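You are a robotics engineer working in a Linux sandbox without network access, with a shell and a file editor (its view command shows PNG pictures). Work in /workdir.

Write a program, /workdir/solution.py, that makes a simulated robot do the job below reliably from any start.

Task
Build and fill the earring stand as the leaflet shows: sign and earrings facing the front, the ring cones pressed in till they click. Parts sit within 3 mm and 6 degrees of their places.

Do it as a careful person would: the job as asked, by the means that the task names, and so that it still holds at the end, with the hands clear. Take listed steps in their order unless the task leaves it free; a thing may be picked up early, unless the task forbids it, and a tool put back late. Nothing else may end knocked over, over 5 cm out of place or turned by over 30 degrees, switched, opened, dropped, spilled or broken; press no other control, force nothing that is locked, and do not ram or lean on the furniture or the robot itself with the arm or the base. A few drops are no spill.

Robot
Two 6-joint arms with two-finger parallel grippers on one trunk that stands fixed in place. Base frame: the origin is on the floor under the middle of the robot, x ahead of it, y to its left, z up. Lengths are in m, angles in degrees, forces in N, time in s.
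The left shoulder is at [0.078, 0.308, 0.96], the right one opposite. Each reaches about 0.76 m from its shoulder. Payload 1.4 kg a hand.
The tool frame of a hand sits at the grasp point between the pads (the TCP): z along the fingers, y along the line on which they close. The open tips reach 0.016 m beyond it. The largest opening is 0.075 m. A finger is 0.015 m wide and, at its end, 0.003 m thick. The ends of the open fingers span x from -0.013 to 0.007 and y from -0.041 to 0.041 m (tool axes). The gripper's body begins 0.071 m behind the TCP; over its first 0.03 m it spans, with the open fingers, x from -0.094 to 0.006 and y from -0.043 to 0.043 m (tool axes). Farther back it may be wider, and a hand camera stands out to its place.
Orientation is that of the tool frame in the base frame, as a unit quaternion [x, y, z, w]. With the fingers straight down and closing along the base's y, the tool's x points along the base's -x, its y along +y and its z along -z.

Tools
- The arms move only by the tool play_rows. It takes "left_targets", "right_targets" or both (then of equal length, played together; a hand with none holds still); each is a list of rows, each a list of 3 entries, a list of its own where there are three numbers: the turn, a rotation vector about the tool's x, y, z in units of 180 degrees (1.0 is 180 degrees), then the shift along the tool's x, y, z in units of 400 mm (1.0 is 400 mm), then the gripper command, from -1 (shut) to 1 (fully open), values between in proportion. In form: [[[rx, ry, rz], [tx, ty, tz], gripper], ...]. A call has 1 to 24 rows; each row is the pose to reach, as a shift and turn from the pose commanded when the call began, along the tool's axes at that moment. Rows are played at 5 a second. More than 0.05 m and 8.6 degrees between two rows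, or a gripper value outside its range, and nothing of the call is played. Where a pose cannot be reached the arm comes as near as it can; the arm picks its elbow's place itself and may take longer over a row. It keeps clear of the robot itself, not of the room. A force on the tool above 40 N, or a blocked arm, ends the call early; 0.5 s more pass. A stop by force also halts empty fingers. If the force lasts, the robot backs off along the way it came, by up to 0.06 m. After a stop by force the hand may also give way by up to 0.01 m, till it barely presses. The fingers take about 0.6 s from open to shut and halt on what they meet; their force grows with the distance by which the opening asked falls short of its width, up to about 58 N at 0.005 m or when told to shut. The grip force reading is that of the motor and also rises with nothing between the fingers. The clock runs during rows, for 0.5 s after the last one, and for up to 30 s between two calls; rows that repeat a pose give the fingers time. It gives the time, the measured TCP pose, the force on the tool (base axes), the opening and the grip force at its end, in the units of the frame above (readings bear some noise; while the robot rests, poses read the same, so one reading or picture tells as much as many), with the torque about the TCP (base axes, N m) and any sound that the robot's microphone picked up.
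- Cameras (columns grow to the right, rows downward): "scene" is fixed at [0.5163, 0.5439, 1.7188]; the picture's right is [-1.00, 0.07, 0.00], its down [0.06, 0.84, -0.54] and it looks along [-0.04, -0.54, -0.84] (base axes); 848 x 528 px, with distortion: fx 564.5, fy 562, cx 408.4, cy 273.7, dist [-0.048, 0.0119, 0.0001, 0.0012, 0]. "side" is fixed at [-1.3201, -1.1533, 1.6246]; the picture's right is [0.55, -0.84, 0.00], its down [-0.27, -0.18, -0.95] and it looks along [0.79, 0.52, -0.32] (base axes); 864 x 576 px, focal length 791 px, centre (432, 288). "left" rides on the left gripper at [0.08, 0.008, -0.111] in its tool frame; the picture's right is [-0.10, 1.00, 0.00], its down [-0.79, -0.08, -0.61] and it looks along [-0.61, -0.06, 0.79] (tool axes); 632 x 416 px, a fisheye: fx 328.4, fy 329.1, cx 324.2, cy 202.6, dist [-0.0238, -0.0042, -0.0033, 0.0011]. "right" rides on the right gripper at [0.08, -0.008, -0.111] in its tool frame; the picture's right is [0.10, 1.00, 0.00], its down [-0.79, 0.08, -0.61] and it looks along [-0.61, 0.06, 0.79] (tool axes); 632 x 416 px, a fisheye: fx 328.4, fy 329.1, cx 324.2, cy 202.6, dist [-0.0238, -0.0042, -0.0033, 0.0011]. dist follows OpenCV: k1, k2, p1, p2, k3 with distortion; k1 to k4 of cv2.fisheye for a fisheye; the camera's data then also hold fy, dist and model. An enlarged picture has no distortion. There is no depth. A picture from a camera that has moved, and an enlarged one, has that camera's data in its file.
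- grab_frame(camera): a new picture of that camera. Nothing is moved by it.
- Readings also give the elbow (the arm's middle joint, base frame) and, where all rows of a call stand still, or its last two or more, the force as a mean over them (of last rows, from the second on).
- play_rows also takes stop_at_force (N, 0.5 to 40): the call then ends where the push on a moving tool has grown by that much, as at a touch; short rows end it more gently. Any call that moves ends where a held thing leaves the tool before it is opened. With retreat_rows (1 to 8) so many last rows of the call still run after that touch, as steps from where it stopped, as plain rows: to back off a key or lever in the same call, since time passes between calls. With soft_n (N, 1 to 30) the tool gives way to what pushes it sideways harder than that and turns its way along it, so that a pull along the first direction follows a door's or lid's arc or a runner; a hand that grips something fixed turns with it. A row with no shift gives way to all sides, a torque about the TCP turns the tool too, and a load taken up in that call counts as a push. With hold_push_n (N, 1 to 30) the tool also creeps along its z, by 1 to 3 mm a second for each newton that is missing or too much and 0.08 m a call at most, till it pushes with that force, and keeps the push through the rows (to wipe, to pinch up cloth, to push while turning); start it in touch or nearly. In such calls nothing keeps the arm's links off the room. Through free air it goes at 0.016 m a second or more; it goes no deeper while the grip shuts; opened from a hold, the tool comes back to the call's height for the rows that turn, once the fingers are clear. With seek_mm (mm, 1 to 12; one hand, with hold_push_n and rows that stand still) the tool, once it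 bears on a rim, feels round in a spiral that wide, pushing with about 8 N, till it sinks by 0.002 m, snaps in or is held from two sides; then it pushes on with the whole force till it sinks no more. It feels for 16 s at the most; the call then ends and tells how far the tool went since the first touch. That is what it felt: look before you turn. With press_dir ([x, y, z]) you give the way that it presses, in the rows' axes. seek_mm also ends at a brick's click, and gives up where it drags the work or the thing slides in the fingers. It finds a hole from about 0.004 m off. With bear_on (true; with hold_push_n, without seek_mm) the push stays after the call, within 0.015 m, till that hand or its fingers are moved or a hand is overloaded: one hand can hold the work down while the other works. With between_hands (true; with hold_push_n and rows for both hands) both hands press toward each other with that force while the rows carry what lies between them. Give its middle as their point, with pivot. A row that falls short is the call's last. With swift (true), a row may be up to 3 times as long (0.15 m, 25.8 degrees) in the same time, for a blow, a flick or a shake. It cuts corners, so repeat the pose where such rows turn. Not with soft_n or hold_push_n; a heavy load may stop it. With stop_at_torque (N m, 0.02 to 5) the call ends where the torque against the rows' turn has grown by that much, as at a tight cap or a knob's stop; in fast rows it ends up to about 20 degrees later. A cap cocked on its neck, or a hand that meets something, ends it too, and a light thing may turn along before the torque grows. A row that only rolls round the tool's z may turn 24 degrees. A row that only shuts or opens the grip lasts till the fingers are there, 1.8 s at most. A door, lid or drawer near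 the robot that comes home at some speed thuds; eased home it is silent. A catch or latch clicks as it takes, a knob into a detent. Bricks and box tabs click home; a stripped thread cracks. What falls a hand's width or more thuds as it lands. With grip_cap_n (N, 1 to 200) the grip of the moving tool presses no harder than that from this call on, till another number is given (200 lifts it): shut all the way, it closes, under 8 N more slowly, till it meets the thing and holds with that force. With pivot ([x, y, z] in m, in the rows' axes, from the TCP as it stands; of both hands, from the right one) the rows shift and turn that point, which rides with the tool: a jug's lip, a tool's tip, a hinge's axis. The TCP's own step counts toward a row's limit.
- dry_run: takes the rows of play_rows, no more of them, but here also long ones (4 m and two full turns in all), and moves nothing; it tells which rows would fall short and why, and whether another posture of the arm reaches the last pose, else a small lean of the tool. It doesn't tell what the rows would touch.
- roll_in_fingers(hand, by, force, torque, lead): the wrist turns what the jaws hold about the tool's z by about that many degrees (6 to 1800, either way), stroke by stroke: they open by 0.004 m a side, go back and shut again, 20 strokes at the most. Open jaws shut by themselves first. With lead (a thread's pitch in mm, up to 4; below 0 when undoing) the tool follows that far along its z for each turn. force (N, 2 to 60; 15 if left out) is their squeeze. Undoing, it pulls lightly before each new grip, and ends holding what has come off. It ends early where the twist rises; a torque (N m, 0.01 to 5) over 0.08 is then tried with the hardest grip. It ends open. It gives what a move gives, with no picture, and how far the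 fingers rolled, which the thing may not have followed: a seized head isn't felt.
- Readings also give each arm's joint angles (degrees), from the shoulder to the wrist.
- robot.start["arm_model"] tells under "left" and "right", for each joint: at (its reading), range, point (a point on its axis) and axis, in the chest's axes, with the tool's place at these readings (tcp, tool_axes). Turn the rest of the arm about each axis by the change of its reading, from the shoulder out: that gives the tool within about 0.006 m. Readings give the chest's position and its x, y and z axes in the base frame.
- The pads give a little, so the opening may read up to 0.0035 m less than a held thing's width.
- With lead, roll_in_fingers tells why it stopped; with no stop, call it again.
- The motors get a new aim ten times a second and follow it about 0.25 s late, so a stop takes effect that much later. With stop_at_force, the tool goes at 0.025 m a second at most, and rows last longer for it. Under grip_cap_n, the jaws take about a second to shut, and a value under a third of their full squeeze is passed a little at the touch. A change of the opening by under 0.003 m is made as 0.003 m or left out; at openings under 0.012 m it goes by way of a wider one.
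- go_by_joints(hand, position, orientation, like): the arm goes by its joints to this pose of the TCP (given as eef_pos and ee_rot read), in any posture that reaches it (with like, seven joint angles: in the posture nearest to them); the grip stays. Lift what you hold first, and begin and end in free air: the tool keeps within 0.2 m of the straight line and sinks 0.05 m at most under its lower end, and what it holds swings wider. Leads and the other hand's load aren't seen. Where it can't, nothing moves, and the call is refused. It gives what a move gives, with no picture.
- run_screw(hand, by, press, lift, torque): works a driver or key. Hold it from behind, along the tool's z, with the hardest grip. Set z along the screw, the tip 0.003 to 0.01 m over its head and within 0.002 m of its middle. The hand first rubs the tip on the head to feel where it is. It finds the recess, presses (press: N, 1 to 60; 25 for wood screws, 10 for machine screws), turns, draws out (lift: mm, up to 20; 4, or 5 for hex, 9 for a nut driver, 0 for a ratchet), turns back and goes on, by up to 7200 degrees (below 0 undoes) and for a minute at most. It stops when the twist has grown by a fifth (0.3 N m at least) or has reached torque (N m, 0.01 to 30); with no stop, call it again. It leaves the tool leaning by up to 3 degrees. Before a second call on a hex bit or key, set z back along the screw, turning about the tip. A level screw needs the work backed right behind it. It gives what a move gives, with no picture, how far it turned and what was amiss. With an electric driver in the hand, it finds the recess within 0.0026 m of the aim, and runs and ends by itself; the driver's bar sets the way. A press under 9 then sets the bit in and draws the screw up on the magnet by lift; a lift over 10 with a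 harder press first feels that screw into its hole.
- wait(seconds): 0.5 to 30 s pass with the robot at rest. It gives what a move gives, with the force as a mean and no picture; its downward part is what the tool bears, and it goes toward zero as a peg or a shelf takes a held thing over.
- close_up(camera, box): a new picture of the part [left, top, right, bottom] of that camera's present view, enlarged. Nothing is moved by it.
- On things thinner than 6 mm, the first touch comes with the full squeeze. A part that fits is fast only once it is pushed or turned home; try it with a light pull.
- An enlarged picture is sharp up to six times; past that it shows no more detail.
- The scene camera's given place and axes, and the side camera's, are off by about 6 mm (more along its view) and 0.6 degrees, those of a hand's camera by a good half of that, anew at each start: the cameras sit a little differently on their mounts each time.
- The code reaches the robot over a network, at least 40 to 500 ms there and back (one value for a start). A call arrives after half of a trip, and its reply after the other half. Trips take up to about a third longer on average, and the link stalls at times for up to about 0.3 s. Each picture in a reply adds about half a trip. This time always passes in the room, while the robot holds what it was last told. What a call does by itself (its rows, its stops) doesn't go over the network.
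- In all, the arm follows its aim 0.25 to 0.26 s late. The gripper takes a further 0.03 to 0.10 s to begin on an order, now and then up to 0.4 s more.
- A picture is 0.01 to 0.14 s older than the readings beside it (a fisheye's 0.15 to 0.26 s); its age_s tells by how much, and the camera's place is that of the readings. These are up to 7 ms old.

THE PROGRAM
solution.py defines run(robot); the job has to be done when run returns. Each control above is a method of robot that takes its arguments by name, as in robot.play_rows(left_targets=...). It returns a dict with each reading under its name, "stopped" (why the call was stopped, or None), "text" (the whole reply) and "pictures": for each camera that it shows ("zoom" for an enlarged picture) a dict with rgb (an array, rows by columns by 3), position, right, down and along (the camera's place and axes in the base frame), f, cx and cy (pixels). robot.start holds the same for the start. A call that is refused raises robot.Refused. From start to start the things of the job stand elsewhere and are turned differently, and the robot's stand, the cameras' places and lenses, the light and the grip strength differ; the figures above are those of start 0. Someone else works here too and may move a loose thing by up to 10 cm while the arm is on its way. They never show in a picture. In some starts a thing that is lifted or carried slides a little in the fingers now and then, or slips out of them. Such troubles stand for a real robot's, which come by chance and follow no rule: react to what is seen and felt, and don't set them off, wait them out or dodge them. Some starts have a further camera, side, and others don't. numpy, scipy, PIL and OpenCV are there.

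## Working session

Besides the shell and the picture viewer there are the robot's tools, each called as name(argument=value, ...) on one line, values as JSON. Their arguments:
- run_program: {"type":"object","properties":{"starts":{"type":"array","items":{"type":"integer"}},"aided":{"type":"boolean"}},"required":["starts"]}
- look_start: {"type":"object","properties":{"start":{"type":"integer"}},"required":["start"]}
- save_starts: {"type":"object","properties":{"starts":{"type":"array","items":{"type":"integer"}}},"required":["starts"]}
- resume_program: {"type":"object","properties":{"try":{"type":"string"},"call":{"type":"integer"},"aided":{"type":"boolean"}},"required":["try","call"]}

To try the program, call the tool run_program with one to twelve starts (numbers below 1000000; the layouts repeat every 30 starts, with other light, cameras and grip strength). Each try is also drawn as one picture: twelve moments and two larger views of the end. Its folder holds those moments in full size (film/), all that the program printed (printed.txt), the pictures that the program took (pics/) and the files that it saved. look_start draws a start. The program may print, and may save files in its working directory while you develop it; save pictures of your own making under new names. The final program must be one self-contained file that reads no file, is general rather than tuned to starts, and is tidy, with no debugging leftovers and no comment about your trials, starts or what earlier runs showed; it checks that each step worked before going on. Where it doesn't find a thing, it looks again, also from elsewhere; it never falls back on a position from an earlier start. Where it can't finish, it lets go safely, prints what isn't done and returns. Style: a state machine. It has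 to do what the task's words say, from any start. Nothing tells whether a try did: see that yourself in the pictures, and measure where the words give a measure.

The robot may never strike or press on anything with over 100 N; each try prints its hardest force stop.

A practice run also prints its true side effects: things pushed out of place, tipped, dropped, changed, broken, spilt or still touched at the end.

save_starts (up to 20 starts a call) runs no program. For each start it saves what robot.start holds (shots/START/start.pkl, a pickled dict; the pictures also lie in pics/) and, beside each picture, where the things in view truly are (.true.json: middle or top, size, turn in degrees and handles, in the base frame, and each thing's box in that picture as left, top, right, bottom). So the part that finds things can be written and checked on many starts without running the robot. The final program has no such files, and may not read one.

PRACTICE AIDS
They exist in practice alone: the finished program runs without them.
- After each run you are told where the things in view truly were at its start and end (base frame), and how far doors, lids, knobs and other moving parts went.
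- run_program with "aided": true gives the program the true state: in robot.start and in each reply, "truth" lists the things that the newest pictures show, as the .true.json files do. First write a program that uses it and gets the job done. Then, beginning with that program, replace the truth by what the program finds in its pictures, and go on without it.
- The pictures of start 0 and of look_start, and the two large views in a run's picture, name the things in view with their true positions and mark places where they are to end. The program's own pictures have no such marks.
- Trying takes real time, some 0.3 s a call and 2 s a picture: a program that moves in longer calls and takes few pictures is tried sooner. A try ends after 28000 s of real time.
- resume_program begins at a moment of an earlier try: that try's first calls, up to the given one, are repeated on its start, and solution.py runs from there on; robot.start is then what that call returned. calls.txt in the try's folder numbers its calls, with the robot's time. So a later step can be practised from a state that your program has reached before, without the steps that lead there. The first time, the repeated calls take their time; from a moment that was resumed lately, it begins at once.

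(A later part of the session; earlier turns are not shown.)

```bash
cd /workdir; cat src/a_base.py src/b_shapes.py
```

```text
import math
from collections import namedtuple
from dataclasses import dataclass
from functools import cached_property, lru_cache
from itertools import product

import cv2
import numpy as np
from scipy.spatial import ConvexHull
from scipy.spatial.transform import Rotation

MM = 0.001
DEG = math.pi / 180
EX, EY, EZ = np.eye(3)


def rot(vector):
    return cv2.Rodrigues(np.asarray(vector, float))[0]


def rotvec(matrix):
    sine = np.array([matrix[2, 1] - matrix[1, 2], matrix[0, 2] - matrix[2, 0], matrix[1, 0] - matrix[0, 1]]) / 2
    angle = math.atan2(np.linalg.norm(sine), (np.trace(matrix[:3, :3]) - 1) / 2)
    return sine / np.sinc(angle / math.pi) if angle < 3 else Rotation.from_matrix(matrix[:3, :3]).as_rotvec()


def pose(position=(0, 0, 0), rotation=None):
    result = np.eye(4)
    result[:3, 3] = position
    if rotation is not None:
        result[:3, :3] = rotation
    return result


def inv(frame):
    return pose(-frame[:3, :3].T @ frame[:3, 3], frame[:3, :3].T)


def apply(frame, points):
    return np.asarray(points, float) @ frame[:3, :3].T + frame[:3, 3]


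def shifted(frame, shift):
    return pose(frame[:3, 3] + shift, frame[:3, :3])


def blend(a, b, share):
    turn = rotvec(b[:3, :3] @ a[:3, :3].T)
    return pose(a[:3, 3] + share * (b[:3, 3] - a[:3, 3]), rot(share * turn) @ a[:3, :3])


def difference(a, b):
    """The shift and the turn that take pose b to pose a."""
    return np.r_[a[:3, 3] - b[:3, 3], rotvec(a[:3, :3] @ b[:3, :3].T)]


def gap(a, b):
    """Distance and angle between two poses."""
    return np.linalg.norm(difference(a, b).reshape(2, 3), axis=1)


def hand_turn(yaw=0.0, lean=0.0, tip=0.0):
    """Fingers down, turned about the vertical, leaned about the closing line and tipped sideways (degrees)."""
    return rot(EZ * yaw * DEG) @ rot(EX * tip * DEG) @ rot(-EY * lean * DEG) @ np.diag([-1.0, 1.0, -1.0])


def raised(frame, height):
    return shifted(frame, height * MM * EZ)


def at(x=0.0, y=0.0, z=0.0, rotation=None):
    """A pose from millimetres."""
    return pose(np.array([x, y, z]) * MM, rotation)


def turned(degrees, axis=EZ):
    return rot(axis * degrees * DEG)


class Trouble(Exception):
    """A step did not work out."""


class Moved(Trouble):
    """A part has been found in another pose than the plan counted on."""


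class Chain:
    """Kinematics of one arm, from the robot's own arm model."""

    JOINTS = [0, 1, 3, 4, 5, 6]
    BENT_ELBOW = 28 * DEG

    def __init__(self, model, chest):
        self.zero = np.array(model["at"])[self.JOINTS] * DEG
        self.limits = np.array(model["range"])[self.JOINTS].T * DEG
        self.limits[0, 2] = self.BENT_ELBOW
        self.points = apply(chest, np.array(model["point"])[self.JOINTS])
        axes = np.array(model["axis"])[self.JOINTS] @ chest[:3, :3].T
        self.axes = axes / np.linalg.norm(axes, axis=1, keepdims=True)
        tool = Rotation.from_matrix(np.array(model["tool_axes"]).T).as_matrix()
        self.tool = chest @ pose(model["tcp"], tool)

    def jacobian(self, angles):
        """The tool's pose, and how each joint shifts and turns it."""
        rotation, origin = np.eye(3), np.zeros(3)
        points, axes = np.empty((6, 3)), np.empty((6, 3))
        for i in range(6):
            points[i], axes[i] = rotation @ self.points[i] + origin, rotation @ self.axes[i]
            rotation = rotation @ rot(self.axes[i] * (angles[i] - self.zero[i]))
            origin = points[i] - rotation @ self.points[i]
        tool = pose(origin, rotation) @ self.tool
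        return tool, np.vstack([np.cross(axes, tool[:3, 3] - points).T, axes.T])

    def forward(self, angles):
        return self.jacobian(angles)[0]

    def solve(self, target, seed):
        """Joint angles that bring the tool to a pose or near it; of the joints' ranges only the elbow's is kept."""
        angles = np.array(seed, float)
        for _ in range(25):
            tool, jacobian = self.jacobian(angles)
            error = difference(target, tool)
            if np.abs(error).max() < 1e-5:
                break
            step = np.linalg.solve(jacobian.T @ jacobian + 2e-5 * np.eye(6), jacobian.T @ error)
            if angles[2] <= self.BENT_ELBOW and step[2] < 0:
                jacobian[:, 2] = 0
                step = np.linalg.solve(jacobian.T @ jacobian + 2e-5 * np.eye(6), jacobian.T @ error)
            angles += step * min(1.0, 0.4 / (np.abs(step).max() + 1e-9))
            angles[2] = max(angles[2], self.BENT_ELBOW)
        return (angles + math.pi) % (2 * math.pi) - math.pi

    def posture(self, target):
        """The joint angles for a pose, with the elbow up."""
        bearing = math.atan2(*(target[:3, 3] - self.points[0])[1::-1])
        seed = np.array([bearing, 15 * DEG, 110 * DEG, 35 * DEG, 90 * DEG, 0])
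        seed[5] = rotvec(inv(self.forward(seed)) @ target)[2]
        return self.solve(target, seed)

    def margin(self, angles):
        """How far the nearest joint is from its end; an elbow that is nearly straight counts as nearer."""
        return np.minimum((angles - self.limits[0]) / [1, 1, 4.5, 1, 1, 1], self.limits[1] - angles).min()


# ---------------------------------------------------------------- the kit's shapes (mm)


class Shape:
    """Straight edges to look for, and boxes that hide what lies behind them. Built in mm."""

    hides_itself = True

    def __init__(self):
        self.edges, self.dark, self.boxes = np.zeros((0, 2, 3)), np.zeros((0, 3)), []

    def outline(self, eye):
        return self.edges, self.dark

    def lines(self, starts, ends, dark=0.0):
        self.edges = np.concatenate([self.edges, np.stack([starts, ends], 1) * MM])
        self.dark = np.concatenate([self.dark, np.broadcast_to(dark, (len(starts), 3))])
        return self

    def solid(self, low, high):
        self.boxes.append(((np.array(low) + 0.04) * MM, (np.array(high) - 0.04) * MM))
        return self

    def chain(self, corners):
        corners = np.array(corners, float)
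        return self.lines(corners[:-1], corners[1:])

    def prism(self, corners, depth):
        corners = np.array(corners, float)
        following = np.roll(corners, -1, 0)
        return self.lines(corners, following).lines(corners + depth, following + depth).lines(corners, corners + depth)

    def block(self, x0, x1, y0, y1, z0, z1):
        self.prism([(x0, y0, z0), (x1, y0, z0), (x1, y1, z0), (x0, y1, z0)], (z1 - z0) * EZ)
        return self.solid((x0, y0, z0), (x1, y1, z1))

    def opening(self, corners):
        """The rim of a dark slot or hole."""
        corners = np.array(corners, float)
        following = np.roll(corners, -1, 0)
        return self.lines(corners, following, corners.mean(0) - (corners + following) / 2)

    def slot(self, x, y, z, half_x, half_y):
        return self.opening([(x + i * half_x, y + j * half_y, z) for i, j in ((-1, -1), (1, -1), (1, 1), (-1, 1))])

    def board(self, along, half, tops, bottoms):
        """A board cut in steps. tops and bottoms alternate places along it with the heights between them."""
        across = np.abs(np.cross(along, EZ)) * half
        sides = [[(side[i + j], side[i + 1]) for i in range(0, len(side) - 1, 2) for j in (0, 2)]
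                 for side in (tops, bottoms)]
        self.prism([s * along + z * EZ - across for s, z in sides[0] + sides[1][::-1]], 2 * across)
        cuts = sorted(set(tops[::2] + bottoms[::2]))
        for start, end in zip(cuts, cuts[1:]):
            top, bottom = (side[2 * np.searchsorted(side[::2], (start + end) / 2) - 1] for side in (tops, bottoms))
            self.solid(start * along - across + bottom * EZ, end * along + across + top * EZ)
        return self

    @cached_property
    def bounds(self):
        boxes = np.array(self.boxes)
        return boxes[:, 0].min(0), boxes[:, 1].max(0)

    @cached_property
    def points(self):
        return np.concatenate([box_points(low, high, 7 * MM) for low, high in self.boxes])

    def distance(self, points, limit):
        """How near the points come to the shape, up to a limit; below zero inside it."""
        low, high = self.bounds
        points = points[((points > low - limit) & (points < high + limit)).all(1)]
        if not len(points):
            return limit
        boxes = np.array(self.boxes)
        outside = np.maximum(boxes[:, 0] - points[:, None], points[:, None] - boxes[:, 1])
        return min(limit, (np.linalg.norm(np.maximum(outside, 0), axis=2) + np.minimum(outside.max(2), 0)).min())


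def box_points(low, high, pitch):
    """Points all over a box's surface."""
    axes = [np.linspace(a, b, max(2, math.ceil((b - a) / pitch) + 1)) for a, b in zip(low, high)]
    grid = np.stack(np.meshgrid(*axes), -1).reshape(-1, 3)
    return grid[(np.isclose(grid, low) | np.isclose(grid, high)).any(1)]


def circle(x, y, z, radius, count=16):
    angles = np.arange(count) * 2 * math.pi / count
    radius = radius * (1 + (math.pi / count) ** 2 / 3)
    return np.column_stack([x + radius * np.cos(angles), y + radius * np.sin(angles), np.full(count, z)])


class Turned(Shape):
    """A turned part, given by (height, radius) pairs; its outline depends on the eye's place."""

    hides_itself = False

    def __init__(self, profile):
        super().__init__()
        self.profile = np.array(profile, float)
        heights = np.linspace(0, self.profile[-1, 0], 6)
        for low, high in zip(heights, heights[1:]):
            radius = 0.9 * np.interp(low, *self.profile.T)
            self.solid((-radius, -radius, low), (radius, radius, high))

    def outline(self, eye):
        eye = eye / MM
        bearing, distance = math.atan2(eye[1], eye[0]), math.hypot(eye[0], eye[1])
        edges = []
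        for (z0, r0), (z1, r1) in zip(self.profile, self.profile[1:]):
            cosine = (r0 + (r1 - r0) * (eye[2] - z0) / (z1 - z0)) / distance
            width = math.acos(np.clip(cosine, -1, 1))
            if abs(cosine) < 1:
                for angle in (bearing - width, bearing + width):
                    edges.append([(r * math.cos(angle), r * math.sin(angle), z) for z, r in ((z0, r0), (z1, r1))])
        z, radius = self.profile[0]
        arc = [(radius * math.cos(a), radius * math.sin(a), z) for a in bearing + np.linspace(-1.4, 1.4, 11)]
        edges += zip(arc, arc[1:])
        return np.array(edges) * MM, np.zeros((len(edges), 3))


CHEEK_X, CHEEK_Y, TAB_DEPTH = -49, 98, 14
STEPS = [(17, 22), (55, 50), (93, 78)]
STEP_NOTCH, RAIL_NOTCH, RAIL_HEIGHT, RAIL_HALF = 6, 5, 22, 112.8
FORK, FORK_DEPTH, SIGN_NOTCH = (126, 165), 18, 12
CARD_PITCH, CARD_DEPTH = 62, 11
HOLE_X, HOLE_Y, PEG = -72, 85, 11
BASE_HEIGHT, HOLDER_HEIGHT, TRAY_HEIGHT, TABLE_HEIGHT = 19, 15, 12, 740
STRIPS_X, STRIPS_Y = (-52.2, 2.8, 57.8), (-339, -267, -195)


def notched(half, width, depth):
    """The lower side of a board that is notched where it crosses the two cheeks."""
    return [-half, 0, -CHEEK_Y - width, depth, -CHEEK_Y + width, 0, CHEEK_Y - width, depth, CHEEK_Y + width, 0, half]


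def base_shape():
    shape = Shape().block(-95, 95, -125, 125, -BASE_HEIGHT, 0)
    for side in (-1, 1):
        shape.slot(15, side * CHEEK_Y, 0, 40.3, 3.3).opening(circle(HOLE_X, side * HOLE_Y, 0, 5.4))
    return shape


def cheek_shape():
    tops = [0]
    for (middle, height), end in zip(STEPS, (36, 74, 108)):
        tops += [height, middle - 8.5, height - STEP_NOTCH, middle + 8.5, height, end]
    tops += [FORK[1], FORK[0] - 3, FORK[1] - FORK_DEPTH, FORK[0] + 3, FORK[1], 140]
    return Shape().board(EX, 2.9, tops, [0, 0, 24, -TAB_DEPTH, 104, 0, 140])


def rail_shape():
    shape = Shape().board(EY, 7.95, [-RAIL_HALF, RAIL_HEIGHT, RAIL_HALF], notched(RAIL_HALF, 3.7, RAIL_NOTCH))
    for place in (-1, 0, 1):
        shape.slot(0, place * CARD_PITCH, RAIL_HEIGHT, 1.3, 22.6)
    return shape


def card_shape():
    shape = Shape().solid((-1, -22, 0), (1, 22, 56)).chain([(-1, -19, 56), (-1, 19, 56)])
    return shape.chain([(-1, y, z) for y, z in ((-22, 53), (-22, 3), (-20, 0), (20, 0), (22, 3), (22, 53))])


def tray_shape():
    """The tray with what is fixed to it: strips for the cards and the sign, a holder for cheeks and cones."""
    shape = Shape().solid((-207, -400, -100), (122, 400, -2))
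    for inset in (0, 5):
        x0, x1, y = -207 + inset, 122 - inset, 400 - inset
        shape.chain([(x0, -y, -1.7), (x1, -y, -1.7), (x1, y, -1.7), (x0, y, -1.7), (x0, -y, -1.7)])
    for x in STRIPS_X:
        shape.block(x - 8.1, x + 8.1, -369, -165, 0, HOLDER_HEIGHT)
        for y in STRIPS_Y:
            shape.slot(x, y, HOLDER_HEIGHT, 1.4, 23.1)
    return shape.block(-62.2, 73, 170, 325, 0, HOLDER_HEIGHT).block(-92, 88, 345, 365.3, 0, 13)


BASE, CHEEK, RAIL, CARD, TRAY = base_shape(), cheek_shape(), rail_shape(), card_shape(), tray_shape()
SIGN = Shape().board(EY, 2.4, [-115, 41.8, 115], notched(115, 3.5, SIGN_NOTCH))
CONE = Turned([(0, 13), (15, 13), (50, 3.1)])
TABLE = Shape().solid((-235, -900, -200), (600, 900, -TRAY_HEIGHT)).solid((170, -400, 0), (400, 400, 250))
TRUNK = Shape().solid((-90, -435, 760), (172, 435, 850)).solid((-45, -45, 850), (45, 45, 1700))
TRUNK.solid((20, 250, 850), (135, 365, 1250)).solid((20, -365, 850), (135, -250, 1250))


# ---------------------------------------------------------------- the hand's shape (mm, tool axes)

FINGER_BACK = np.array([(16, -4.5), (-17, -34), (-39, -61), (-47, -95), (-60, -96)])
FINGER_THICKNESS = np.array([(16, 1.6), (10, 3.1), (-13, 7.1), (-50, 23), (-60, 24)])
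FINGER_FRONT = 6.5
PALM = [((-97, -44, -86), (7, 44, -58)), ((-74, -29, -185), (-16, 29, -86)), ((66, -24, -134), (98, 24, -102)),
        ((-16, -14, -150), (80, 14, -120))]
PALM_POINTS = np.concatenate([box_points(low, high, 11) for low, high in PALM]) * MM


def finger_section(z):
    """Where a finger's back lies, and how thick the finger is, at a place along it."""
    return [np.interp(-z, -table[:, 0], table[:, 1]) for table in (FINGER_BACK, FINGER_THICKNESS)]


@lru_cache(maxsize=None)
def finger_points(opening):
    points = []
    for z in np.r_[np.linspace(16, -16, 9), np.linspace(-23, -58, 6)]:
        back, thickness = finger_section(z)
        for x in np.linspace(FINGER_FRONT, back, min(10, 2 + int((FINGER_FRONT - back) / 5))):
            points += [(x, opening / 2, z), (x, opening / 2 + thickness, z)]
    return np.concatenate([points, np.array(points) * [1, -1, 1]]) * MM


@lru_cache(maxsize=None)
def hand_shape(opening):
    shape = Shape()
    for low, high in PALM:
        shape.solid(low, high)
    for z in range(4, -57, -12):
        back, thickness = finger_section(z)
        for y in (opening / 2, -opening / 2 - thickness):
            shape.solid((back, y, z), (FINGER_FRONT, y + thickness, z + 12))
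    return shape


def finger_outlines(opening):
    """The edges of the fingers that the hand's own camera sees against the background."""
    shape = Shape()
    for side in (1, -1):
        for edge in ([(6.5, 1.8, 15), (6.5, 3.1, 10), (6.5, 7.1, -13), (6.5, 20.6, -45)],
                     [(-5.4, 0.2, 15), (-16.1, 0.15, 3), (-34, 1.3, -17), (-45, 2.5, -26)]):
            shape.chain((np.array(edge) + EY * opening / 2) * [1, side, 1])
    return shape


def hand_screen(tool_in_camera, opening):
    """A test for points (in the camera's frame) that the camera's own gripper hides."""
    fingers = finger_points(round(opening))
    pieces = [box_points((-97, -50, -86), (8, 50, -56), 200) * MM]
    for side in (1, -1):
        finger = fingers[side * fingers[:, 1] >= 0]
        pieces += [finger[finger[:, 2] > -17 * MM], finger[finger[:, 2] < -11 * MM]]
    hulls = [ConvexHull(apply(tool_in_camera, points)).equations for points in pieces]

    def screen(points):
        result = np.zeros(len(points), bool)
        for planes in hulls:
            rate = points @ planes[:, :3].T + 1e-12
            share = (1.3 * MM - planes[:, 3]) / rate
            result |= np.where(rate < 0, share, 0).max(1) < np.where(rate > 0, share, 1).min(1)
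        return result

    return screen
```

```bash
cd /workdir; cat src/f_job.py
```

```text
# ---------------------------------------------------------------- handling

class Hands:
    """The skills that the job is made of."""

    def __init__(self, arms, bench):
        self.arms, self.bench = arms, bench

    def go_home(self, arm):
        home = at(230, 470 if arm.side == "left" else -470, 1020, hand_turn(0, 10))
        if gap(arm.tool, home)[0] > 60 * MM:
            self.bench.travel(arm, home)

    def make_way_for(self, arm):
        for other in self.arms:
            if other is not arm:
                self.go_home(other)

    def overlook(self, arm, ahead, aside, height, lean):
        """Looks at the tray from a place above it (mm from its middle), and returns what the camera saw."""
        self.make_way_for(arm)
        x, y, z = self.bench.tray.frame[:3, 3] / MM + (ahead, aside * (1 if arm.side == "left" else -1), height)
        tools = [at(np.clip(x, 255 + max(2 * lean, 0), 450), y, z + higher, hand_turn(0, lean + more))
                 for higher in (0, 40, 80) for more in range(0, 25, 3)]
        points = self.bench.hand_points(75, arm.load, arm.load and arm.grip_pose())
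        for tool in tools:
            if arm.posture(tool)[1] > 2 and self.bench.clearance(apply(tool, points), arm.load) > 15:
                break
        self.bench.travel(arm, tool, None if arm.load else 75)
        if not len(arm.sights):
            arm.find_mount(arm.pictures() + [View(arm.robot.start["pictures"][arm.side])])
        sight = self.bench.look(arm, None).sights[0]
        arm.grey = self.bench.grey_in(sight)
        sight = sight._replace(camera=Body(None, arm.camera.frame), grey=arm.grey)
        self.bench.read_colours(sight)
        return sight

    def approach(self, arm, target, look, point, tolerance, opening=None):
        """Brings the hand to a pose that is measured anew with each look, till a point is near enough to its place."""
        if not self.bench.other_hands(arm):
            self.make_way_for(arm)
        height = next((h for h in (45, 30, 20) if arm.posture(raised(target(), h))[1] > 2.5), 12)
        self.bench.travel(arm, raised(target(), height), opening)
        look()
        for _ in range(6):
            aimed = target()
            arm.land(aimed)
            look()
            arm.correct(aimed, 0.9)
            error = difference(arm.tool @ inv(target()) @ pose(point()), pose(point()))
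            self.note("hover", error)
            if np.abs(error[:2]).max() < tolerance * MM and np.abs(error[3:]).max() < 0.7 * tolerance * DEG:
                return
            if error[2] > 10 * MM:
                break
        if np.abs(error[:3]).max() > 6 * MM:
            raise Trouble(f"the {arm.side} hand does not get to its place")

    def seize(self, arm, part, grip):
        """Looks at a part from just above it, and closes the fingers on it."""
        kind, planned, shares = part.kind, part.frame, []
        handed = self.bench.tray not in part.lineage()

        def point():
            return (part.frame @ grip.frame)[:3, 3]

        def look_at_handed():
            fit = self.bench.look(arm, point(), {part.parent: OFFERED / (1 + len(shares))})
            shares.append(fit.agreement(part)[0])
            if kind is RAIL_KIND and len(shares) == 1:
                self.bench.check_side(fit.sights[0], part)
            if shares[-1] < 0.3:
                raise Trouble(f"the {part.name} is not seen in the other hand")

        def look():
            fit = self.bench.look(arm, point(), {part: RESTING if part.frame[2, 2] > math.cos(3 * DEG) else ASKEW})
            shares.append(fit.agreement(part)[0])
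            if part.parent is self.bench.tray and kind.rests and (len(shares) == 1 or shares[-1] < shares[-2] - 0.12):
                self.bench.search_nearby(fit.sights[0], part)
            self.bench.confirm(fit, part)
            if (gap(part.frame, planned) > (8 * MM, 6 * DEG)).any():
                raise Moved(f"the {part.name} has moved")

        self.approach(arm, lambda: part.frame @ at(*grip.up * kind.hover) @ grip.frame, look_at_handed if handed else look,
                      point, min(2.0, kind.room / 2), grip.width + 2 * kind.room)
        arm.slide(part.frame @ grip.frame)
        arm.set_grip(0, kind.squeeze)
        self.note("grip %.1f" % arm.width, difference(arm.tool, part.frame @ grip.frame))
        if abs(arm.width - grip.width + 1) > 3.5:
            raise Trouble(f"the fingers did not close on the {part.name}")
        arm.hold(part, grip.frame)

    def look_at_load(self, arm, focus, scale, doubts=None):
        """Measures how the load sits in the hand, and where the bodies are that it has to meet."""
        part, before = arm.load, arm.grip_pose()
        if arm.width < arm.held_width / 2:
            raise Trouble(f"the {part.name} has slipped out")
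        fit = self.bench.look(arm, focus, {part: scale * carried(IN_HAND, inv(before)), **(doubts or {})})
        if fit.agreement(part)[0] < 0.62:
            self.bench.search_hand(fit.sights[0], arm)
        for body in doubts or ():
            self.bench.confirm(fit, body)
        if (gap(arm.grip_pose(), before) > (8 * MM, 8 * DEG)).any():
            raise Moved(f"the {part.name} has slid in the fingers")

    def lift(self, arm):
        part = arm.load
        arm.slide(raised(arm.tool, part.kind.depth + 20))
        self.look_at_load(arm, part.frame[:3, 3], 1.0)

    def release(self, arm, support):
        part, opening = arm.load, arm.width + 1 + 2 * arm.load.kind.room
        arm.relax()
        part.rest_on(support, part.frame)
        arm.load = None
        arm.set_grip(opening)
        arm.slide(raised(arm.tool, part.kind.hover), 6)

    def pass_over(self, giver, taker, grip):
        """The taker grips the part that the giver holds out, and the giver draws back from it."""
        part = giver.load
        self.seize(taker, part, grip)
        giver.load = None
        giver.set_grip(giver.width + 1 + 2 * part.kind.room)
        giver.slide(giver.tool @ at(z=-45), 6)
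        self.go_home(giver)
        self.look_at_load(taker, part.frame[:3, 3], 1.0)

    def set_down(self, arm, place):
        part = arm.load
        self.approach(arm, lambda: raised(place, 8) @ arm.grip_pose(), lambda: self.look_at_load(arm, None, 0.4),
                      lambda: place[:3, 3], 4.0)
        arm.push(raised(place, -3), np.zeros(3), np.zeros(3), 6)
        arm.push(pose(part.frame[:3, 3], place[:3, :3]), np.zeros(3), -2 * EZ, 3)
        self.release(arm, self.bench.tray)
        part.rest_on(self.bench.tray, pose(np.r_[part.frame[:2, 3], place[2, 3]], place[:3, :3]))

    def lay_aside(self, arm):
        """Lowers the load, as it is held, onto a free spot and lets it go there."""
        part, grip = arm.load, arm.grip_pose()
        places = self.bench.spots_for(arm)
        if not places:
            raise Trouble(f"there is no room to put the {part.name} down")
        self.bench.travel(arm, raised(places[0], 30) @ grip)
        arm.slide(places[0] @ grip)
        self.release(arm, self.bench.tray)

    def draw(self, arm, place):
        """Draws the held base over the tray; the soft arm is steered by how far it falls short."""
        base, start, slack = arm.load, arm.load.frame, arm.slack
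        count = int(gap(start, place)[0] / (12 * MM)) + 1
        for share in np.minimum(np.arange(1, count + 3) / count, 1):
            aimed = blend(start, place, share) @ arm.grip_pose()
            arm.play(np.linspace(arm.command, arm.drive(aimed), 5)[1:])
            arm.correct(aimed, 0.6, 12)
        arm.slack = slack
        self.release(arm, self.bench.tray)
        base.rest_on(self.bench.tray, pose(np.r_[base.frame[:2, 3], place[2, 3]], rot(rotvec(base.frame) * EZ)))
        self.bench.look(arm, None, {base: spread((4, 4, 0), (0, 0, 2))})

    def insert(self, arm, seat, doubts, side):
        """Sets the held part down tilted beside its seat, slides it till it catches, rights it and presses it home.

        Tells whether it went in."""
        part, kind = arm.load, arm.load.kind
        toe = np.array(kind.toe) * MM
        sweeps = [sweep._replace(way=sweep.way * [1, side, 1]) for sweep in kind.sweeps]

        def stage(shift, tilted):
            turn = sum((np.cross(EZ, sweep.way) * sweep.tilt * DEG for sweep in tilted), np.zeros(3))
            return seat() @ pose(toe + shift * MM, rot(turn)) @ pose(-toe)

        def height(point):
            return (apply(inv(seat()) @ part.frame, point) - point)[2] / MM

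        def highest():
            return max(height(np.array(end) * MM) for end in kind.ends)

        def push(shift, tilted, sideways, rows):
            arm.push(stage(shift, tilted), toe, seat()[:3, :3] @ (sideways - kind.down * EZ), rows)
            self.trace.append(str(((apply(inv(seat()) @ part.frame, toe) - toe) / MM).round(1)))

        def slide(sweep, later):
            aside = -sum(other.way * other.offset for other in later)
            count = max(3, round((sweep.offset + sweep.beyond) / 3))
            for step in range(1, count + 1):
                along = step / count * (sweep.offset + sweep.beyond) - sweep.offset
                force = sweep.way * kind.sideways * min(step / 3, 1)
                push(aside + along * sweep.way + height(toe) * EZ, [sweep] + later, force, 4)
                if sweep.beyond and highest() < kind.slack - 2:
                    break
            lower = max(sum(other.drop for other in later), height(toe) - sweep.drop)
            push(aside + 0.6 * along * sweep.way + lower * EZ, later, sweep.way * kind.sideways / 2, 7)

        def look():
            self.look_at_load(arm, apply(seat(), toe), 0.4, doubts)

        def press():
            push(np.zeros(3), [], np.zeros(3), 5)
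            arm.push(seat(), np.mean(kind.ends, 0) * MM, -1.5 * kind.down * EZ, 4)
            arm.push(part.frame, toe, -0.5 * EZ, 3)
            look()
            self.note(" ".join(self.trace) + "\n      pressed", difference(inv(seat()) @ part.frame, np.eye(4)))
            self.trace.clear()
            return highest()

        start = kind.depth * EZ - sum(sweep.way * sweep.offset for sweep in sweeps)
        self.approach(arm, lambda: stage(start + 5 * EZ, sweeps) @ arm.grip_pose(), look, lambda: apply(seat(), toe), 1.3)
        arm.push(stage(start - 2 * EZ, sweeps), toe, np.zeros(3), 7)
        self.trace = []
        push(start, sweeps, np.zeros(3), 3)
        for index, sweep in enumerate(sweeps):
            slide(sweep, sweeps[index + 1:])
        last, left = sweeps[-1], press()
        for sign in (-1, 1, -1):
            if last.beyond and kind.slack < left < kind.depth - sweeps[0].drop + 3:
                slide(last._replace(way=sign * last.way, offset=0), [])
                left = press()
        return left <= kind.slack

    def click_in(self, arm, seat):
        """Presses harder and harder till the held part is heard to snap in."""
        for force in (8, 11, 14, 18, 22, 27):
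            if "snap" not in arm.heard:
                arm.push(seat, np.zeros(3), -force * EZ, 4, strict=False)
                self.note("press %d %s" % (force, arm.heard), difference(arm.load.frame, seat))
        arm.push(seat, np.zeros(3), -1 * EZ, 4, strict=False)
        return "snap" in arm.heard


# ---------------------------------------------------------------- the job

CARD_ROWS = {"top": ("red", "green", "blue"), "middle": ("blue", "red", "green"), "bottom": ("green", "blue", "red")}
WORKING_DISTANCE = 0.42
VIEWPOINTS = [[(-210, aside, 230, -9) for aside in (110, 350)], [(-130, aside, 240, 5) for aside in (30, 230, 430)]]


@dataclass(eq=False)
class Seat:
    """A place on the stand, in the frame of the base or of the part in another seat, with the part that is in it."""

    name: str
    kind: Kind
    local: np.ndarray
    support: object = None
    colour: str = None
    part: Part = None


def leaflet():
    """The seats in the order in which the leaflet fills them."""
    sides = (("right", -1), ("left", 1))
    cheeks = [Seat(f"{name} cheek", CHEEK_KIND, at(CHEEK_X, side * CHEEK_Y)) for name, side in sides]
    rails = [Seat(f"{name} rail", RAIL_KIND, at(CHEEK_X + x, 0, z - STEP_NOTCH - RAIL_NOTCH))
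             for name, (x, z) in zip(CARD_ROWS, STEPS[::-1])]
    sign = Seat("sign", SIGN_KIND, at(CHEEK_X + FORK[0], 0, FORK[1] - FORK_DEPTH - SIGN_NOTCH))
    cards = [Seat(f"{colour} card of the {name} row", CARD_KIND, at(0, slot * CARD_PITCH, RAIL_HEIGHT - CARD_DEPTH), rail, colour)
             for rail, name in zip(rails, CARD_ROWS) for slot, colour in zip((-1, 0, 1), CARD_ROWS[name])]
    cones = [Seat(f"{name} ring cone", CONE_KIND, at(HOLE_X, side * HOLE_Y)) for name, side in sides]
    return cheeks + rails + [sign] + cards + cones


class Job:
    """The state machine: each state is a method that returns the next one."""

    PATIENCE = 8

    def __init__(self, robot):
        self.robot = robot
        self.arms = [Arm(robot, side) for side in ("left", "right")]
        self.seats = leaflet()
        self.bench = self.hands = None
        self.arm = self.part = self.grip = self.place = self.places = self.seat = self.then = None
        self.troubles = self.most_filled = 0
        self.inspected = False

    def run(self):
        state = self.locate_kit
        while state:
            try:
                state = state()
            except (Trouble, self.robot.Refused) as trouble:
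                print(f"{state.__name__}: {trouble}")
                self.hands.note("TROUBLE " + str(trouble), np.zeros(6))
                self.troubles += 1
                if self.troubles > self.PATIENCE:
                    state = self.give_up
                else:
                    state = self.plan if isinstance(trouble, Moved) else self.recover

    def locate_kit(self):
        for camera in ("scene", "side", "left", "right") * 2:
            if camera in self.robot.start["pictures"]:
                self.bench = Bench.seen_in(View(self.robot.grab_frame(camera=camera)["pictures"][camera]), self.arms)
                if self.bench:
                    self.hands = Hands(self.arms, self.bench)
                    return self.calibrate
        print("The kit is not found; nothing is done.")
        return None

    def calibrate(self):
        for arm in self.arms:
            self.hands.go_home(arm)
        for arm in self.arms:
            self.hands.overlook(arm, -170, 230, 200, 25)
        return self.survey

    def survey(self):
        """Checks the whole bench from above, and from more places if a part is missing or troubles pile up."""
        sights = []
        for viewpoints in VIEWPOINTS:
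            sights += [self.hands.overlook(arm, *viewpoint) for arm in self.arms[::-1] for viewpoint in viewpoints]
            if self.troubles < 3 or viewpoints is VIEWPOINTS[-1]:
                self.bench.review(sights)
                if not self.bench.lost:
                    break
        for seat in self.seats:
            if seat.part and not self.sits_well(seat, seat.part):
                seat.part = None
        if self.bench.lost:
            raise Trouble(f"a {self.bench.lost[0].name} is not found")
        return self.plan

    def support_of(self, seat):
        return seat.support.part if seat.support else self.bench.base

    def sits_well(self, seat, part):
        if part in self.bench.lost or part.parent is not self.support_of(seat):
            return False
        error = difference(part.local, seat.local)
        self.hands.note("sits " + seat.name, error)
        return np.abs(error[:3]).max() < 3.5 * MM and np.abs(error[3:5]).max() < 6 * DEG

    def working_place(self):
        """Where the base has to lie for the arms to reach all of its seats."""
        kit = self.bench.tray.frame
        wanted = apply(inv(kit), (WORKING_DISTANCE, 0.02, kit[2, 3])) / MM
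        return kit @ at(np.clip(wanted[0], -109, 0), np.clip(wanted[1], -25, 30), BASE_HEIGHT)

    def begin(self, part, places, then):
        """Sets out to take a part to one of some places, or goes on with it if it is in a hand."""
        self.part, self.places, self.then = part, places, then
        for arm in self.arms:
            if arm.load is part:
                self.arm, grip, width = arm, arm.grip_pose(), arm.width + 1 + 2 * part.kind.room
                for _, self.place in places if abs(grip[2, 1]) < 0.3 and grip[2, 2] < -0.3 else ():
                    if self.bench.room_for(arm, part, self.place @ grip, width, part.kind.snap) > 0:
                        return then
                return self.hand_over
        choice = self.bench.choose_grip(self.arms, part, places)
        if choice is None and part.kind.side_grips:
            choice = self.bench.choose_grip(self.arms, part, self.bench.meeting_places(part), part.kind.side_grips)
            self.then = self.plan
        if choice is None:
            return None
        self.arm, self.grip, self.place = choice
        self.hands.note("===== %s %s %s %s" % (self.then.__name__, part.name, self.arm.side, self.grip.frame[:3, 2]), np.r_[self.place[:3, 3], self.grip.frame[:3, 3] / MM * DEG])
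        return self.fetch

    def plan(self):
        bench, base = self.bench, self.bench.base
        place = self.working_place()
        held = [arm.load for arm in self.arms if arm.load]
        if base.frame[0, 3] > place[0, 3] + 15 * MM and not any(seat.part for seat in self.seats):
            lane = Body(Shape().solid((-110, -140, -30), (200, 140, 30)), place)
            for rail in held or bench.rails:
                if rail.kind is RAIL_KIND and (held or lane.shape.distance(apply(inv(place) @ rail.frame, RAIL.points), MM) < 0):
                    return self.begin(rail, bench.free_places(rail, lane), self.park)
            if not held:
                return self.begin(base, [(0, place)], self.draw_base)
        seat = self.seat = next((seat for seat in self.seats if seat.part is None), None)
        if seat is None:
            return self.finish if self.inspected else self.inspect
        self.inspected = False
        place, used = self.support_of(seat).frame @ seat.local, [seat.part for seat in self.seats]
        for part in held or sorted(bench.parts, key=lambda part: gap(part.frame, place)[0] > 30 * MM):
            if part.kind is seat.kind and part.colour == seat.colour and part not in used:
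                state = self.begin(part, [(0, place)], self.fit_in)
                if state:
                    return state
        raise Trouble(f"no grip serves for the {seat.name}")

    def fetch(self):
        self.hands.seize(self.arm, self.part, self.grip)
        if self.part is not self.bench.base:
            self.hands.lift(self.arm)
        return self.then

    def hand_over(self):
        giver, taker = self.arm, self.arms[1 - self.arms.index(self.arm)]
        self.hands.make_way_for(giver)
        meeting = self.bench.choose_meeting(giver, taker, self.places)
        if meeting is None:
            raise Trouble(f"the {self.part.name} sits badly in the hand")
        self.bench.travel(giver, meeting)
        choice = self.bench.choose_grip([taker], self.part, self.places)
        if choice is None:
            raise Trouble(f"the {taker.side} hand cannot take the {self.part.name} over")
        self.hands.note("===== take %s" % choice[1].frame[:3, 2], np.r_[meeting[:3, 3], choice[1].frame[:3, 3] / MM * DEG])
        self.hands.pass_over(giver, taker, choice[1])
        return self.plan

    def park(self):
        self.hands.set_down(self.arm, self.place)
        self.bench.confirm(self.bench.look(self.arm, self.part.frame[:3, 3], {self.part: RESTING}), self.part)
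        return self.plan

    def draw_base(self):
        self.hands.draw(self.arm, self.place)
        self.hands.note("base", difference(self.bench.base.frame, self.place))
        return self.plan

    def fit_in(self):
        arm, part, support = self.arm, self.part, self.support_of(self.seat)

        def seat():
            return support.frame @ self.seat.local

        doubts = {self.bench.base: RESTING / 2}
        doubts.update({other.part: SEATED for other in self.seats if other.part and other.kind is CHEEK_KIND})
        doubts.setdefault(support, SEATED)
        arm.heard = ""
        for attempt in range(5):
            if self.hands.insert(arm, seat, doubts, (-1) ** attempt):
                break
            self.hands.note("FAILED", np.zeros(6))
            arm.slide(raised(seat() @ arm.grip_pose(), part.kind.depth + 12))
        else:
            raise Trouble(f"the {self.seat.name} does not go in")
        if part.kind.snap and not self.hands.click_in(arm, seat()):
            raise Trouble(f"the {self.seat.name} does not click")
        self.hands.release(arm, support)
        part.local = self.seat.local
        self.bench.confirm(self.bench.look(arm, part.frame[:3, 3], {**doubts, part: RESTING}), part)
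        if not self.sits_well(self.seat, part):
            raise Moved(f"the {self.seat.name} does not sit well")
        self.seat.part = part
        filled = sum(seat.part is not None for seat in self.seats)
        if filled > self.most_filled:
            self.most_filled, self.troubles = filled, 0
        return self.plan

    def inspect(self):
        self.inspected = True
        return self.survey

    def ease_off(self, arm):
        """Takes a hand off whatever it touches; a part that is no longer in its fingers has to be found again."""
        arm.slack = np.zeros(6)
        arm.relax()
        if arm.load is self.bench.base:
            self.hands.release(arm, self.bench.tray)
        elif arm.load and arm.width < arm.held_width / 2:
            self.bench.lose(arm.load)
            arm.load = None
        if arm.load is None and arm.opening == 0:
            arm.set_grip(arm.width + 10)

    def recover(self):
        for arm in self.arms:
            self.ease_off(arm)
        return self.survey if all(len(arm.sights) for arm in self.arms) else self.calibrate

    def give_up(self):
        for arm in self.arms:
            try:
                self.ease_off(arm)
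                if arm.load:
                    self.hands.lay_aside(arm)
                self.hands.go_home(arm)
            except (Trouble, self.robot.Refused) as trouble:
                print(f"give_up: {trouble}")
        empty = [seat.name for seat in self.seats if seat.part is None]
        print("Not done: " + (", ".join(empty) or "the last check") + ".")

    def finish(self):
        for arm in self.arms:
            self.hands.go_home(arm)
        print("The earring stand is built and filled.")
```

```bash
cd /workdir; cat src/d_arm.py src/c_finder.py
```

```text
# ---------------------------------------------------------------- arms


class Arm:
    """Moves one hand to true poses, and learns from its camera how far the joints' readings are off."""

    SWING = np.array([1.1, 0, 0, 0, 1.2, 1.2]) * DEG
    STIFFNESS = np.array([80, 80, 80, 10, 10, 10])
    BACKLASH = np.array([0.25, 0.08, 0.08, 0.1, 0.15, 0.15]) * DEG

    def __init__(self, robot, side):
        start = robot.start
        self.robot, self.side = robot, side
        self.chain = Chain(start["arm_model"][side], pose(start["chest position"], np.array(start["chest axes"]).T))
        self.camera = Body(None, np.eye(4))
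        self.sights = np.zeros((0, 12))
        self.kernel_inverse = np.zeros((0, 0))
        self.mount = self.built_mount = inv(self.reading_in(start)) @ View(start["pictures"][side]).frame
        self.read(start)
        self.command, self.slack = self.angles, np.zeros(6)
        self.opening = 75.0
        self.load, self.held_width = None, 0.0
        self.heard = ""
        self.grey = None

    @property
    def tool(self):
        return self.camera.local @ inv(self.mount)

    @property
    def body(self):
        return Body(hand_shape(round(self.width)), inv(self.mount), self.camera)

    def reading_in(self, reply):
        return pose(reply[self.side + "_eef_pos"], Rotation.from_quat(reply[self.side + "_ee_rot"]).as_matrix())

    def read(self, reply):
        seed = np.array(reply[self.side + "_joint angles"])[Chain.JOINTS] * DEG
        self.width = reply[self.side + "_grip_width"] / MM
        self.take_reading(self.reading_in(reply), seed)

    def take_reading(self, reading, seed):
        self.angles = self.chain.solve(reading, seed)
        self.camera.local = self.chain.forward(self.angles + self.offset(self.angles)) @ self.mount

    @staticmethod
    def kernel(a, b):
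        """How alike the joints' errors are in two postures."""
        squares = (((a[:, None] - b) / DEG * [1, 1, 0.7, 0.6, 0.6, 0.3]) ** 2).sum(2)
        return (1.8 ** 2 + 0.6 ** 2 * np.exp(-squares / (2 * 25 ** 2)) + 0.15 ** 2 * np.exp(-squares / 32)) * DEG ** 2

    def offset(self, angles):
        return (self.kernel(angles[None], self.sights[:, :6]) @ self.kernel_inverse @ self.sights[:, 6:])[0]

    def camera_doubt(self):
        here, likeness = self.angles[None], self.kernel(self.angles[None], self.sights[:, :6])
        variance = (self.kernel(here, here) - likeness @ self.kernel_inverse @ likeness.T)[0, 0]
        tool, jacobian = self.chain.jacobian(self.angles)
        motions = carried(np.kron(np.eye(2), tool[:3, :3].T) @ jacobian, self.mount)
        return motions * np.sqrt(variance + self.BACKLASH ** 2)

    def learn(self):
        """Takes the camera's fitted place as a measure of the joints' errors in this posture."""
        sight = np.r_[self.angles, self.chain.solve(self.tool, self.angles) - self.angles]
        distinct = np.abs(self.sights[:, :6] - self.angles).max(1) > 1.5 * DEG
        self.sights = np.vstack([self.sights[distinct][-80:], sight])
        postures = self.sights[:, :6]
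        self.kernel_inverse = np.linalg.inv(self.kernel(postures, postures) + (0.1 * DEG) ** 2 * np.eye(len(postures)))

    def pictures(self, focus=None, size=240):
        """The hand camera's picture, and an enlarged part of it around a point."""
        wide = View(self.robot.grab_frame(camera=self.side)["pictures"][self.side])
        self.take_reading(wide.frame @ inv(self.built_mount), self.angles)
        if focus is None:
            return [wide]
        corner = np.clip(wide.project(apply(inv(self.camera.frame), focus)) - size / 2, 0, wide.size - 1 - size)
        box = [int(value) for value in np.r_[corner, corner + size]]
        return [wide, View(self.robot.close_up(camera=self.side, box=box)["pictures"]["zoom"])]

    def find_mount(self, views):
        """Finds where the camera truly sits, from the open fingers in its pictures."""
        camera, fingers = Body(None, self.built_mount), Body(finger_outlines(self.width), np.eye(4))
        fit = Fit([Sight(views, camera, no_screen)], [fingers], {camera: spread((3, 3, 3.5), (0.3, 0.3, 0.3))}, starts=800)
        if fit.agreement()[0] > 0.4:
            self.camera.local = self.tool @ camera.local
            self.mount = camera.local

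    def posture(self, tool):
        """The joint readings at which the tool would truly be at this pose, and their margin in degrees."""
        angles = self.chain.posture(tool)
        if gap(self.chain.forward(angles), tool)[0] > MM:
            return angles, -90.0
        angles = angles - self.offset(angles)
        return angles, self.chain.margin(angles) / DEG

    def drive(self, tool):
        """The joint command for a true pose near the present one."""
        angles = self.chain.solve(tool, self.angles)
        if gap(self.chain.forward(angles), tool)[0] > 10 * MM:
            raise Trouble(f"a pose is out of the {self.side} arm's reach")
        return angles - self.offset(angles) + self.slack

    def play(self, commands, opening=None, strict=True, **options):
        """Plays joint commands, one to a row."""
        self.opening = self.opening if opening is None else float(np.clip(opening, 0, 75))
        low, high = self.chain.limits + np.array([[1.0], [-1.0]]) * DEG
        path = [self.command]
        for command in np.clip(commands, low, high):
            steps = gap(self.chain.forward(path[-1]), self.chain.forward(command)) / (45 * MM, 7.5 * DEG)
            path += list(np.linspace(path[-1], command, int(steps.max()) + 2)[1:])
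        for first in range(1, len(path), 24):
            from_start = inv(self.chain.forward(self.command))
            moves = [from_start @ self.chain.forward(command) for command in path[first:first + 24]]
            rows = [[(rotvec(m) / math.pi).tolist(), (m[:3, 3] / 0.4).tolist(), self.opening / 37.5 - 1] for m in moves]
            reply = self.robot.play_rows(**{self.side + "_targets": rows}, **options)
            self.read(reply)
            self.heard += str(reply.get("heard", ""))
            self.command = path[first + len(rows) - 1]
            if reply["stopped"] or "out of reach" in reply["text"]:
                self.resume(reply)
                if not strict:
                    return
                raise Trouble(f"the {self.side} arm fell short: {reply['stopped'] or 'out of reach'}")

    def resume(self, reply):
        """After a call that ended early, makes the place where the arm stands its command."""
        self.command = self.angles
        if "now the measured one" in reply["text"]:
            return
        try:
            self.read(self.robot.go_by_joints(hand=self.side, position=list(reply[self.side + "_eef_pos"]),
                                              orientation=list(reply[self.side + "_ee_rot"]),
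                                              like=list(reply[self.side + "_joint angles"])))
        except self.robot.Refused:
            pass

    def set_grip(self, opening, force=200):
        self.play([self.command] * 4, opening, grip_cap_n=force)

    def slide(self, tool, step=4.0):
        """A straight move, in steps of so many millimetres."""
        start = self.tool
        distance, angle = gap(start, tool)
        count = int(max(distance / MM, 2 * angle / DEG) / step) + 2
        self.play([self.drive(blend(start, tool, share)) for share in np.linspace(0, 1, count)[1:]])

    def land(self, tool, height=12.0):
        """Comes down onto a pose; each joint arrives from the same side every time, so that it repeats well."""
        above = self.drive(raised(tool, height))
        swing = [above + share * self.SWING for share in (0, 0, 1, 1, 1, 0.7, 0.45, 0.25, 0.1, 0)]
        self.play(swing + [self.drive(raised(tool, z)) for z in np.r_[np.linspace(height, 0, 9)[1:], 0]])

    def correct(self, aimed, gain=1.0, limit=3.0):
        """Allows for how far the tool has ended from the aimed pose."""
        error = np.linalg.solve(self.chain.jacobian(self.angles)[1], difference(self.tool, aimed))
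        self.slack = np.clip(self.slack - gain * error, -limit * DEG, limit * DEG)

    def yielding(self, angles, point, force):
        """How far the soft joints give way when the hand pushes at a point with a force."""
        tool, jacobian = self.chain.jacobian(angles)
        return jacobian.T @ np.r_[force, np.cross(point - tool[:3, 3], force)] / self.STIFFNESS

    def push(self, frame, point, force, rows, strict=True):
        """Leads the load toward a pose, in which it would push with a point of it and a force (N)."""
        tool = frame @ self.grip_pose()
        command = self.drive(tool) + self.yielding(self.chain.solve(tool, self.angles), apply(frame, point), force)
        self.play(list(np.linspace(self.command, command, rows + 1)[1:]) + [command], strict=strict)

    def relax(self):
        """Stops pressing on whatever the hand or its load touches."""
        self.play(np.linspace(self.command, self.angles, 4)[1:])

    def hold(self, part, grip):
        """Takes a part on: the fingers have centred it, but along them it sits where the hand happened to be."""
        off = inv(part.frame @ grip) @ self.tool
        grip = grip @ pose(off[:3, 3] * [1, 0, 1], rot(rotvec(off) * EY))
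        self.load = part
        part.parent, part.local = self.camera, inv(grip @ self.mount)
        self.held_width = self.width

    def grip_pose(self):
        """The tool's pose in the frame of the part that it holds."""
        return inv(self.mount @ self.load.local)


class Finder:
    """Lays a picture's edges flat on level planes, to find a known outline anywhere in a region (mm) of a frame."""

    def __init__(self, sight, frame, region, known=(), tint=None, cell=2.0):
        self.view, self.screen, self.frame, self.cell = sight.views[0], sight.screen, frame, cell
        self.to_camera = inv(sight.camera.frame) @ frame
        self.grid = np.stack(np.meshgrid(*(np.arange(low, high, cell) for low, high in region), indexing="ij"), -1)
        self.unexplained = np.ones(self.view.rgb.shape[:2], np.float32)
        if tint is not None:
            patches = cv2.erode(likeness(np.log(self.view.tone) - sight.grey, tint).astype(np.float32), np.ones((3, 3)))
            self.unexplained = cv2.dilate(patches, np.ones((9, 9)))
        for pixel in Marks(self.view, sight, known, 2).pixels if known else ():
            cv2.circle(self.unexplained, tuple(np.round(pixel).astype(int).tolist()), 1, 0.0, -1)
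        self.fields = {}

    def field(self, height):
        """The edges in one plane, as vectors at twice their angle."""
        if height not in self.fields:
            points = apply(self.to_camera, np.dstack([self.grid, np.full(self.grid.shape[:2], height)]) * MM)
            pixels = self.view.project(points)
            tone = cv2.GaussianBlur(np.log(self.view.sample(self.view.tone, pixels)), (0, 0), 0.6)
            slope = np.gradient(tone, axis=0) + 1j * np.gradient(tone, axis=1)
            light = slope.mean(2)
            field = light ** 2 + 3 * ((slope - light[..., None]) ** 2).mean(2)
            strength = np.sqrt(np.abs(field))
            ridge = np.maximum(strength - 0.9 * cv2.GaussianBlur(strength, (0, 0), 1.5) - 0.001, 0)
            weight = ridge / (ridge + 0.006) * self.view.shows(points) * self.view.sample(self.unexplained, pixels)
            weight[weight > 0] *= ~self.screen(points[weight > 0])
            field *= weight / (np.abs(field) + 1e-12)
            self.fields[height] = cv2.GaussianBlur(np.dstack([field.real, field.imag]).astype(np.float32), (0, 0), 0.7)
        return self.fields[height]

    def scores(self, edges):
        """For each place in the region, the length (mm) of these level edges that the picture shows there."""
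        total = 0
        heights = np.round(edges[:, 0, 2])
        for height in np.unique(heights):
            cells, vectors = [], []
            for start, end in edges[heights == height, :, :2] / self.cell:
                way = complex(*(end - start))
                count = math.ceil(abs(way))
                cells.append(start + (np.arange(count)[:, None] + 0.5) / count * (end - start))
                vectors += [-way ** 2 / abs(way) / count * self.cell] * count
            cells, vectors = np.round(np.concatenate(cells)).astype(int), np.array(vectors)
            half = np.abs(cells).max(0)
            kernel = np.zeros((*(2 * half + 1), 2), np.float32)
            np.add.at(kernel, tuple((cells + half).T), np.column_stack([vectors.real, vectors.imag]))
            padded = np.pad(self.field(height), [(half[0],) * 2, (half[1],) * 2, (0, 0)])
            total = total + cv2.matchTemplate(padded, kernel, cv2.TM_CCORR)
        return total

    def best(self, edges, yaws, count):
        """The best places for level edges (mm) at any of some turns, as (score, level frame), each well apart."""
        score, choice = np.full(self.grid.shape[:2], -np.inf), np.zeros(self.grid.shape[:2])
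        for yaw in yaws:
            trial = self.scores(edges @ turned(yaw).T)
            score, choice = np.maximum(score, trial), np.where(trial > score, yaw, choice)
        found = []
        for _ in range(count):
            cell = np.unravel_index(score.argmax(), score.shape)
            found.append((score[cell], self.frame @ at(*self.grid[cell], 0, turned(choice[cell]))))
            offset = (self.grid - self.grid[cell]) @ turned(choice[cell])[:2, :2]
            score[(np.abs(offset) < np.abs(edges[..., :2]).max((0, 1)) / 2 + 4).all(2)] = -np.inf
        return found


def laid_down(shape, rotation):
    """The pose in which a shape, so turned, lies on level ground with its middle over the origin."""
    points = shape.points @ rotation.T
    low, high = points.min(0), points.max(0)
    return pose(-np.r_[(low + high)[:2] / 2, low[2]], rotation)


def length_of(edges):
    return np.linalg.norm(edges[:, 1] - edges[:, 0], axis=1).sum()


def top_edges(shape, frame):
    """The level edges (mm) of a shape in a pose that can be seen from any side above it."""
    edges = apply(frame, shape.edges)
    edges = edges[np.abs(edges[:, 0, 2] - edges[:, 1, 2]) < 0.1 * MM]
    middles, body = edges.mean(1), Body(shape, frame)
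    covered = [hidden(middles, np.array([x, y, 9.0]), body) for x, y in ((2, 2), (2, -2), (-2, 2), (-2, -2))]
    return edges[~np.any(covered, 0)] / MM
```

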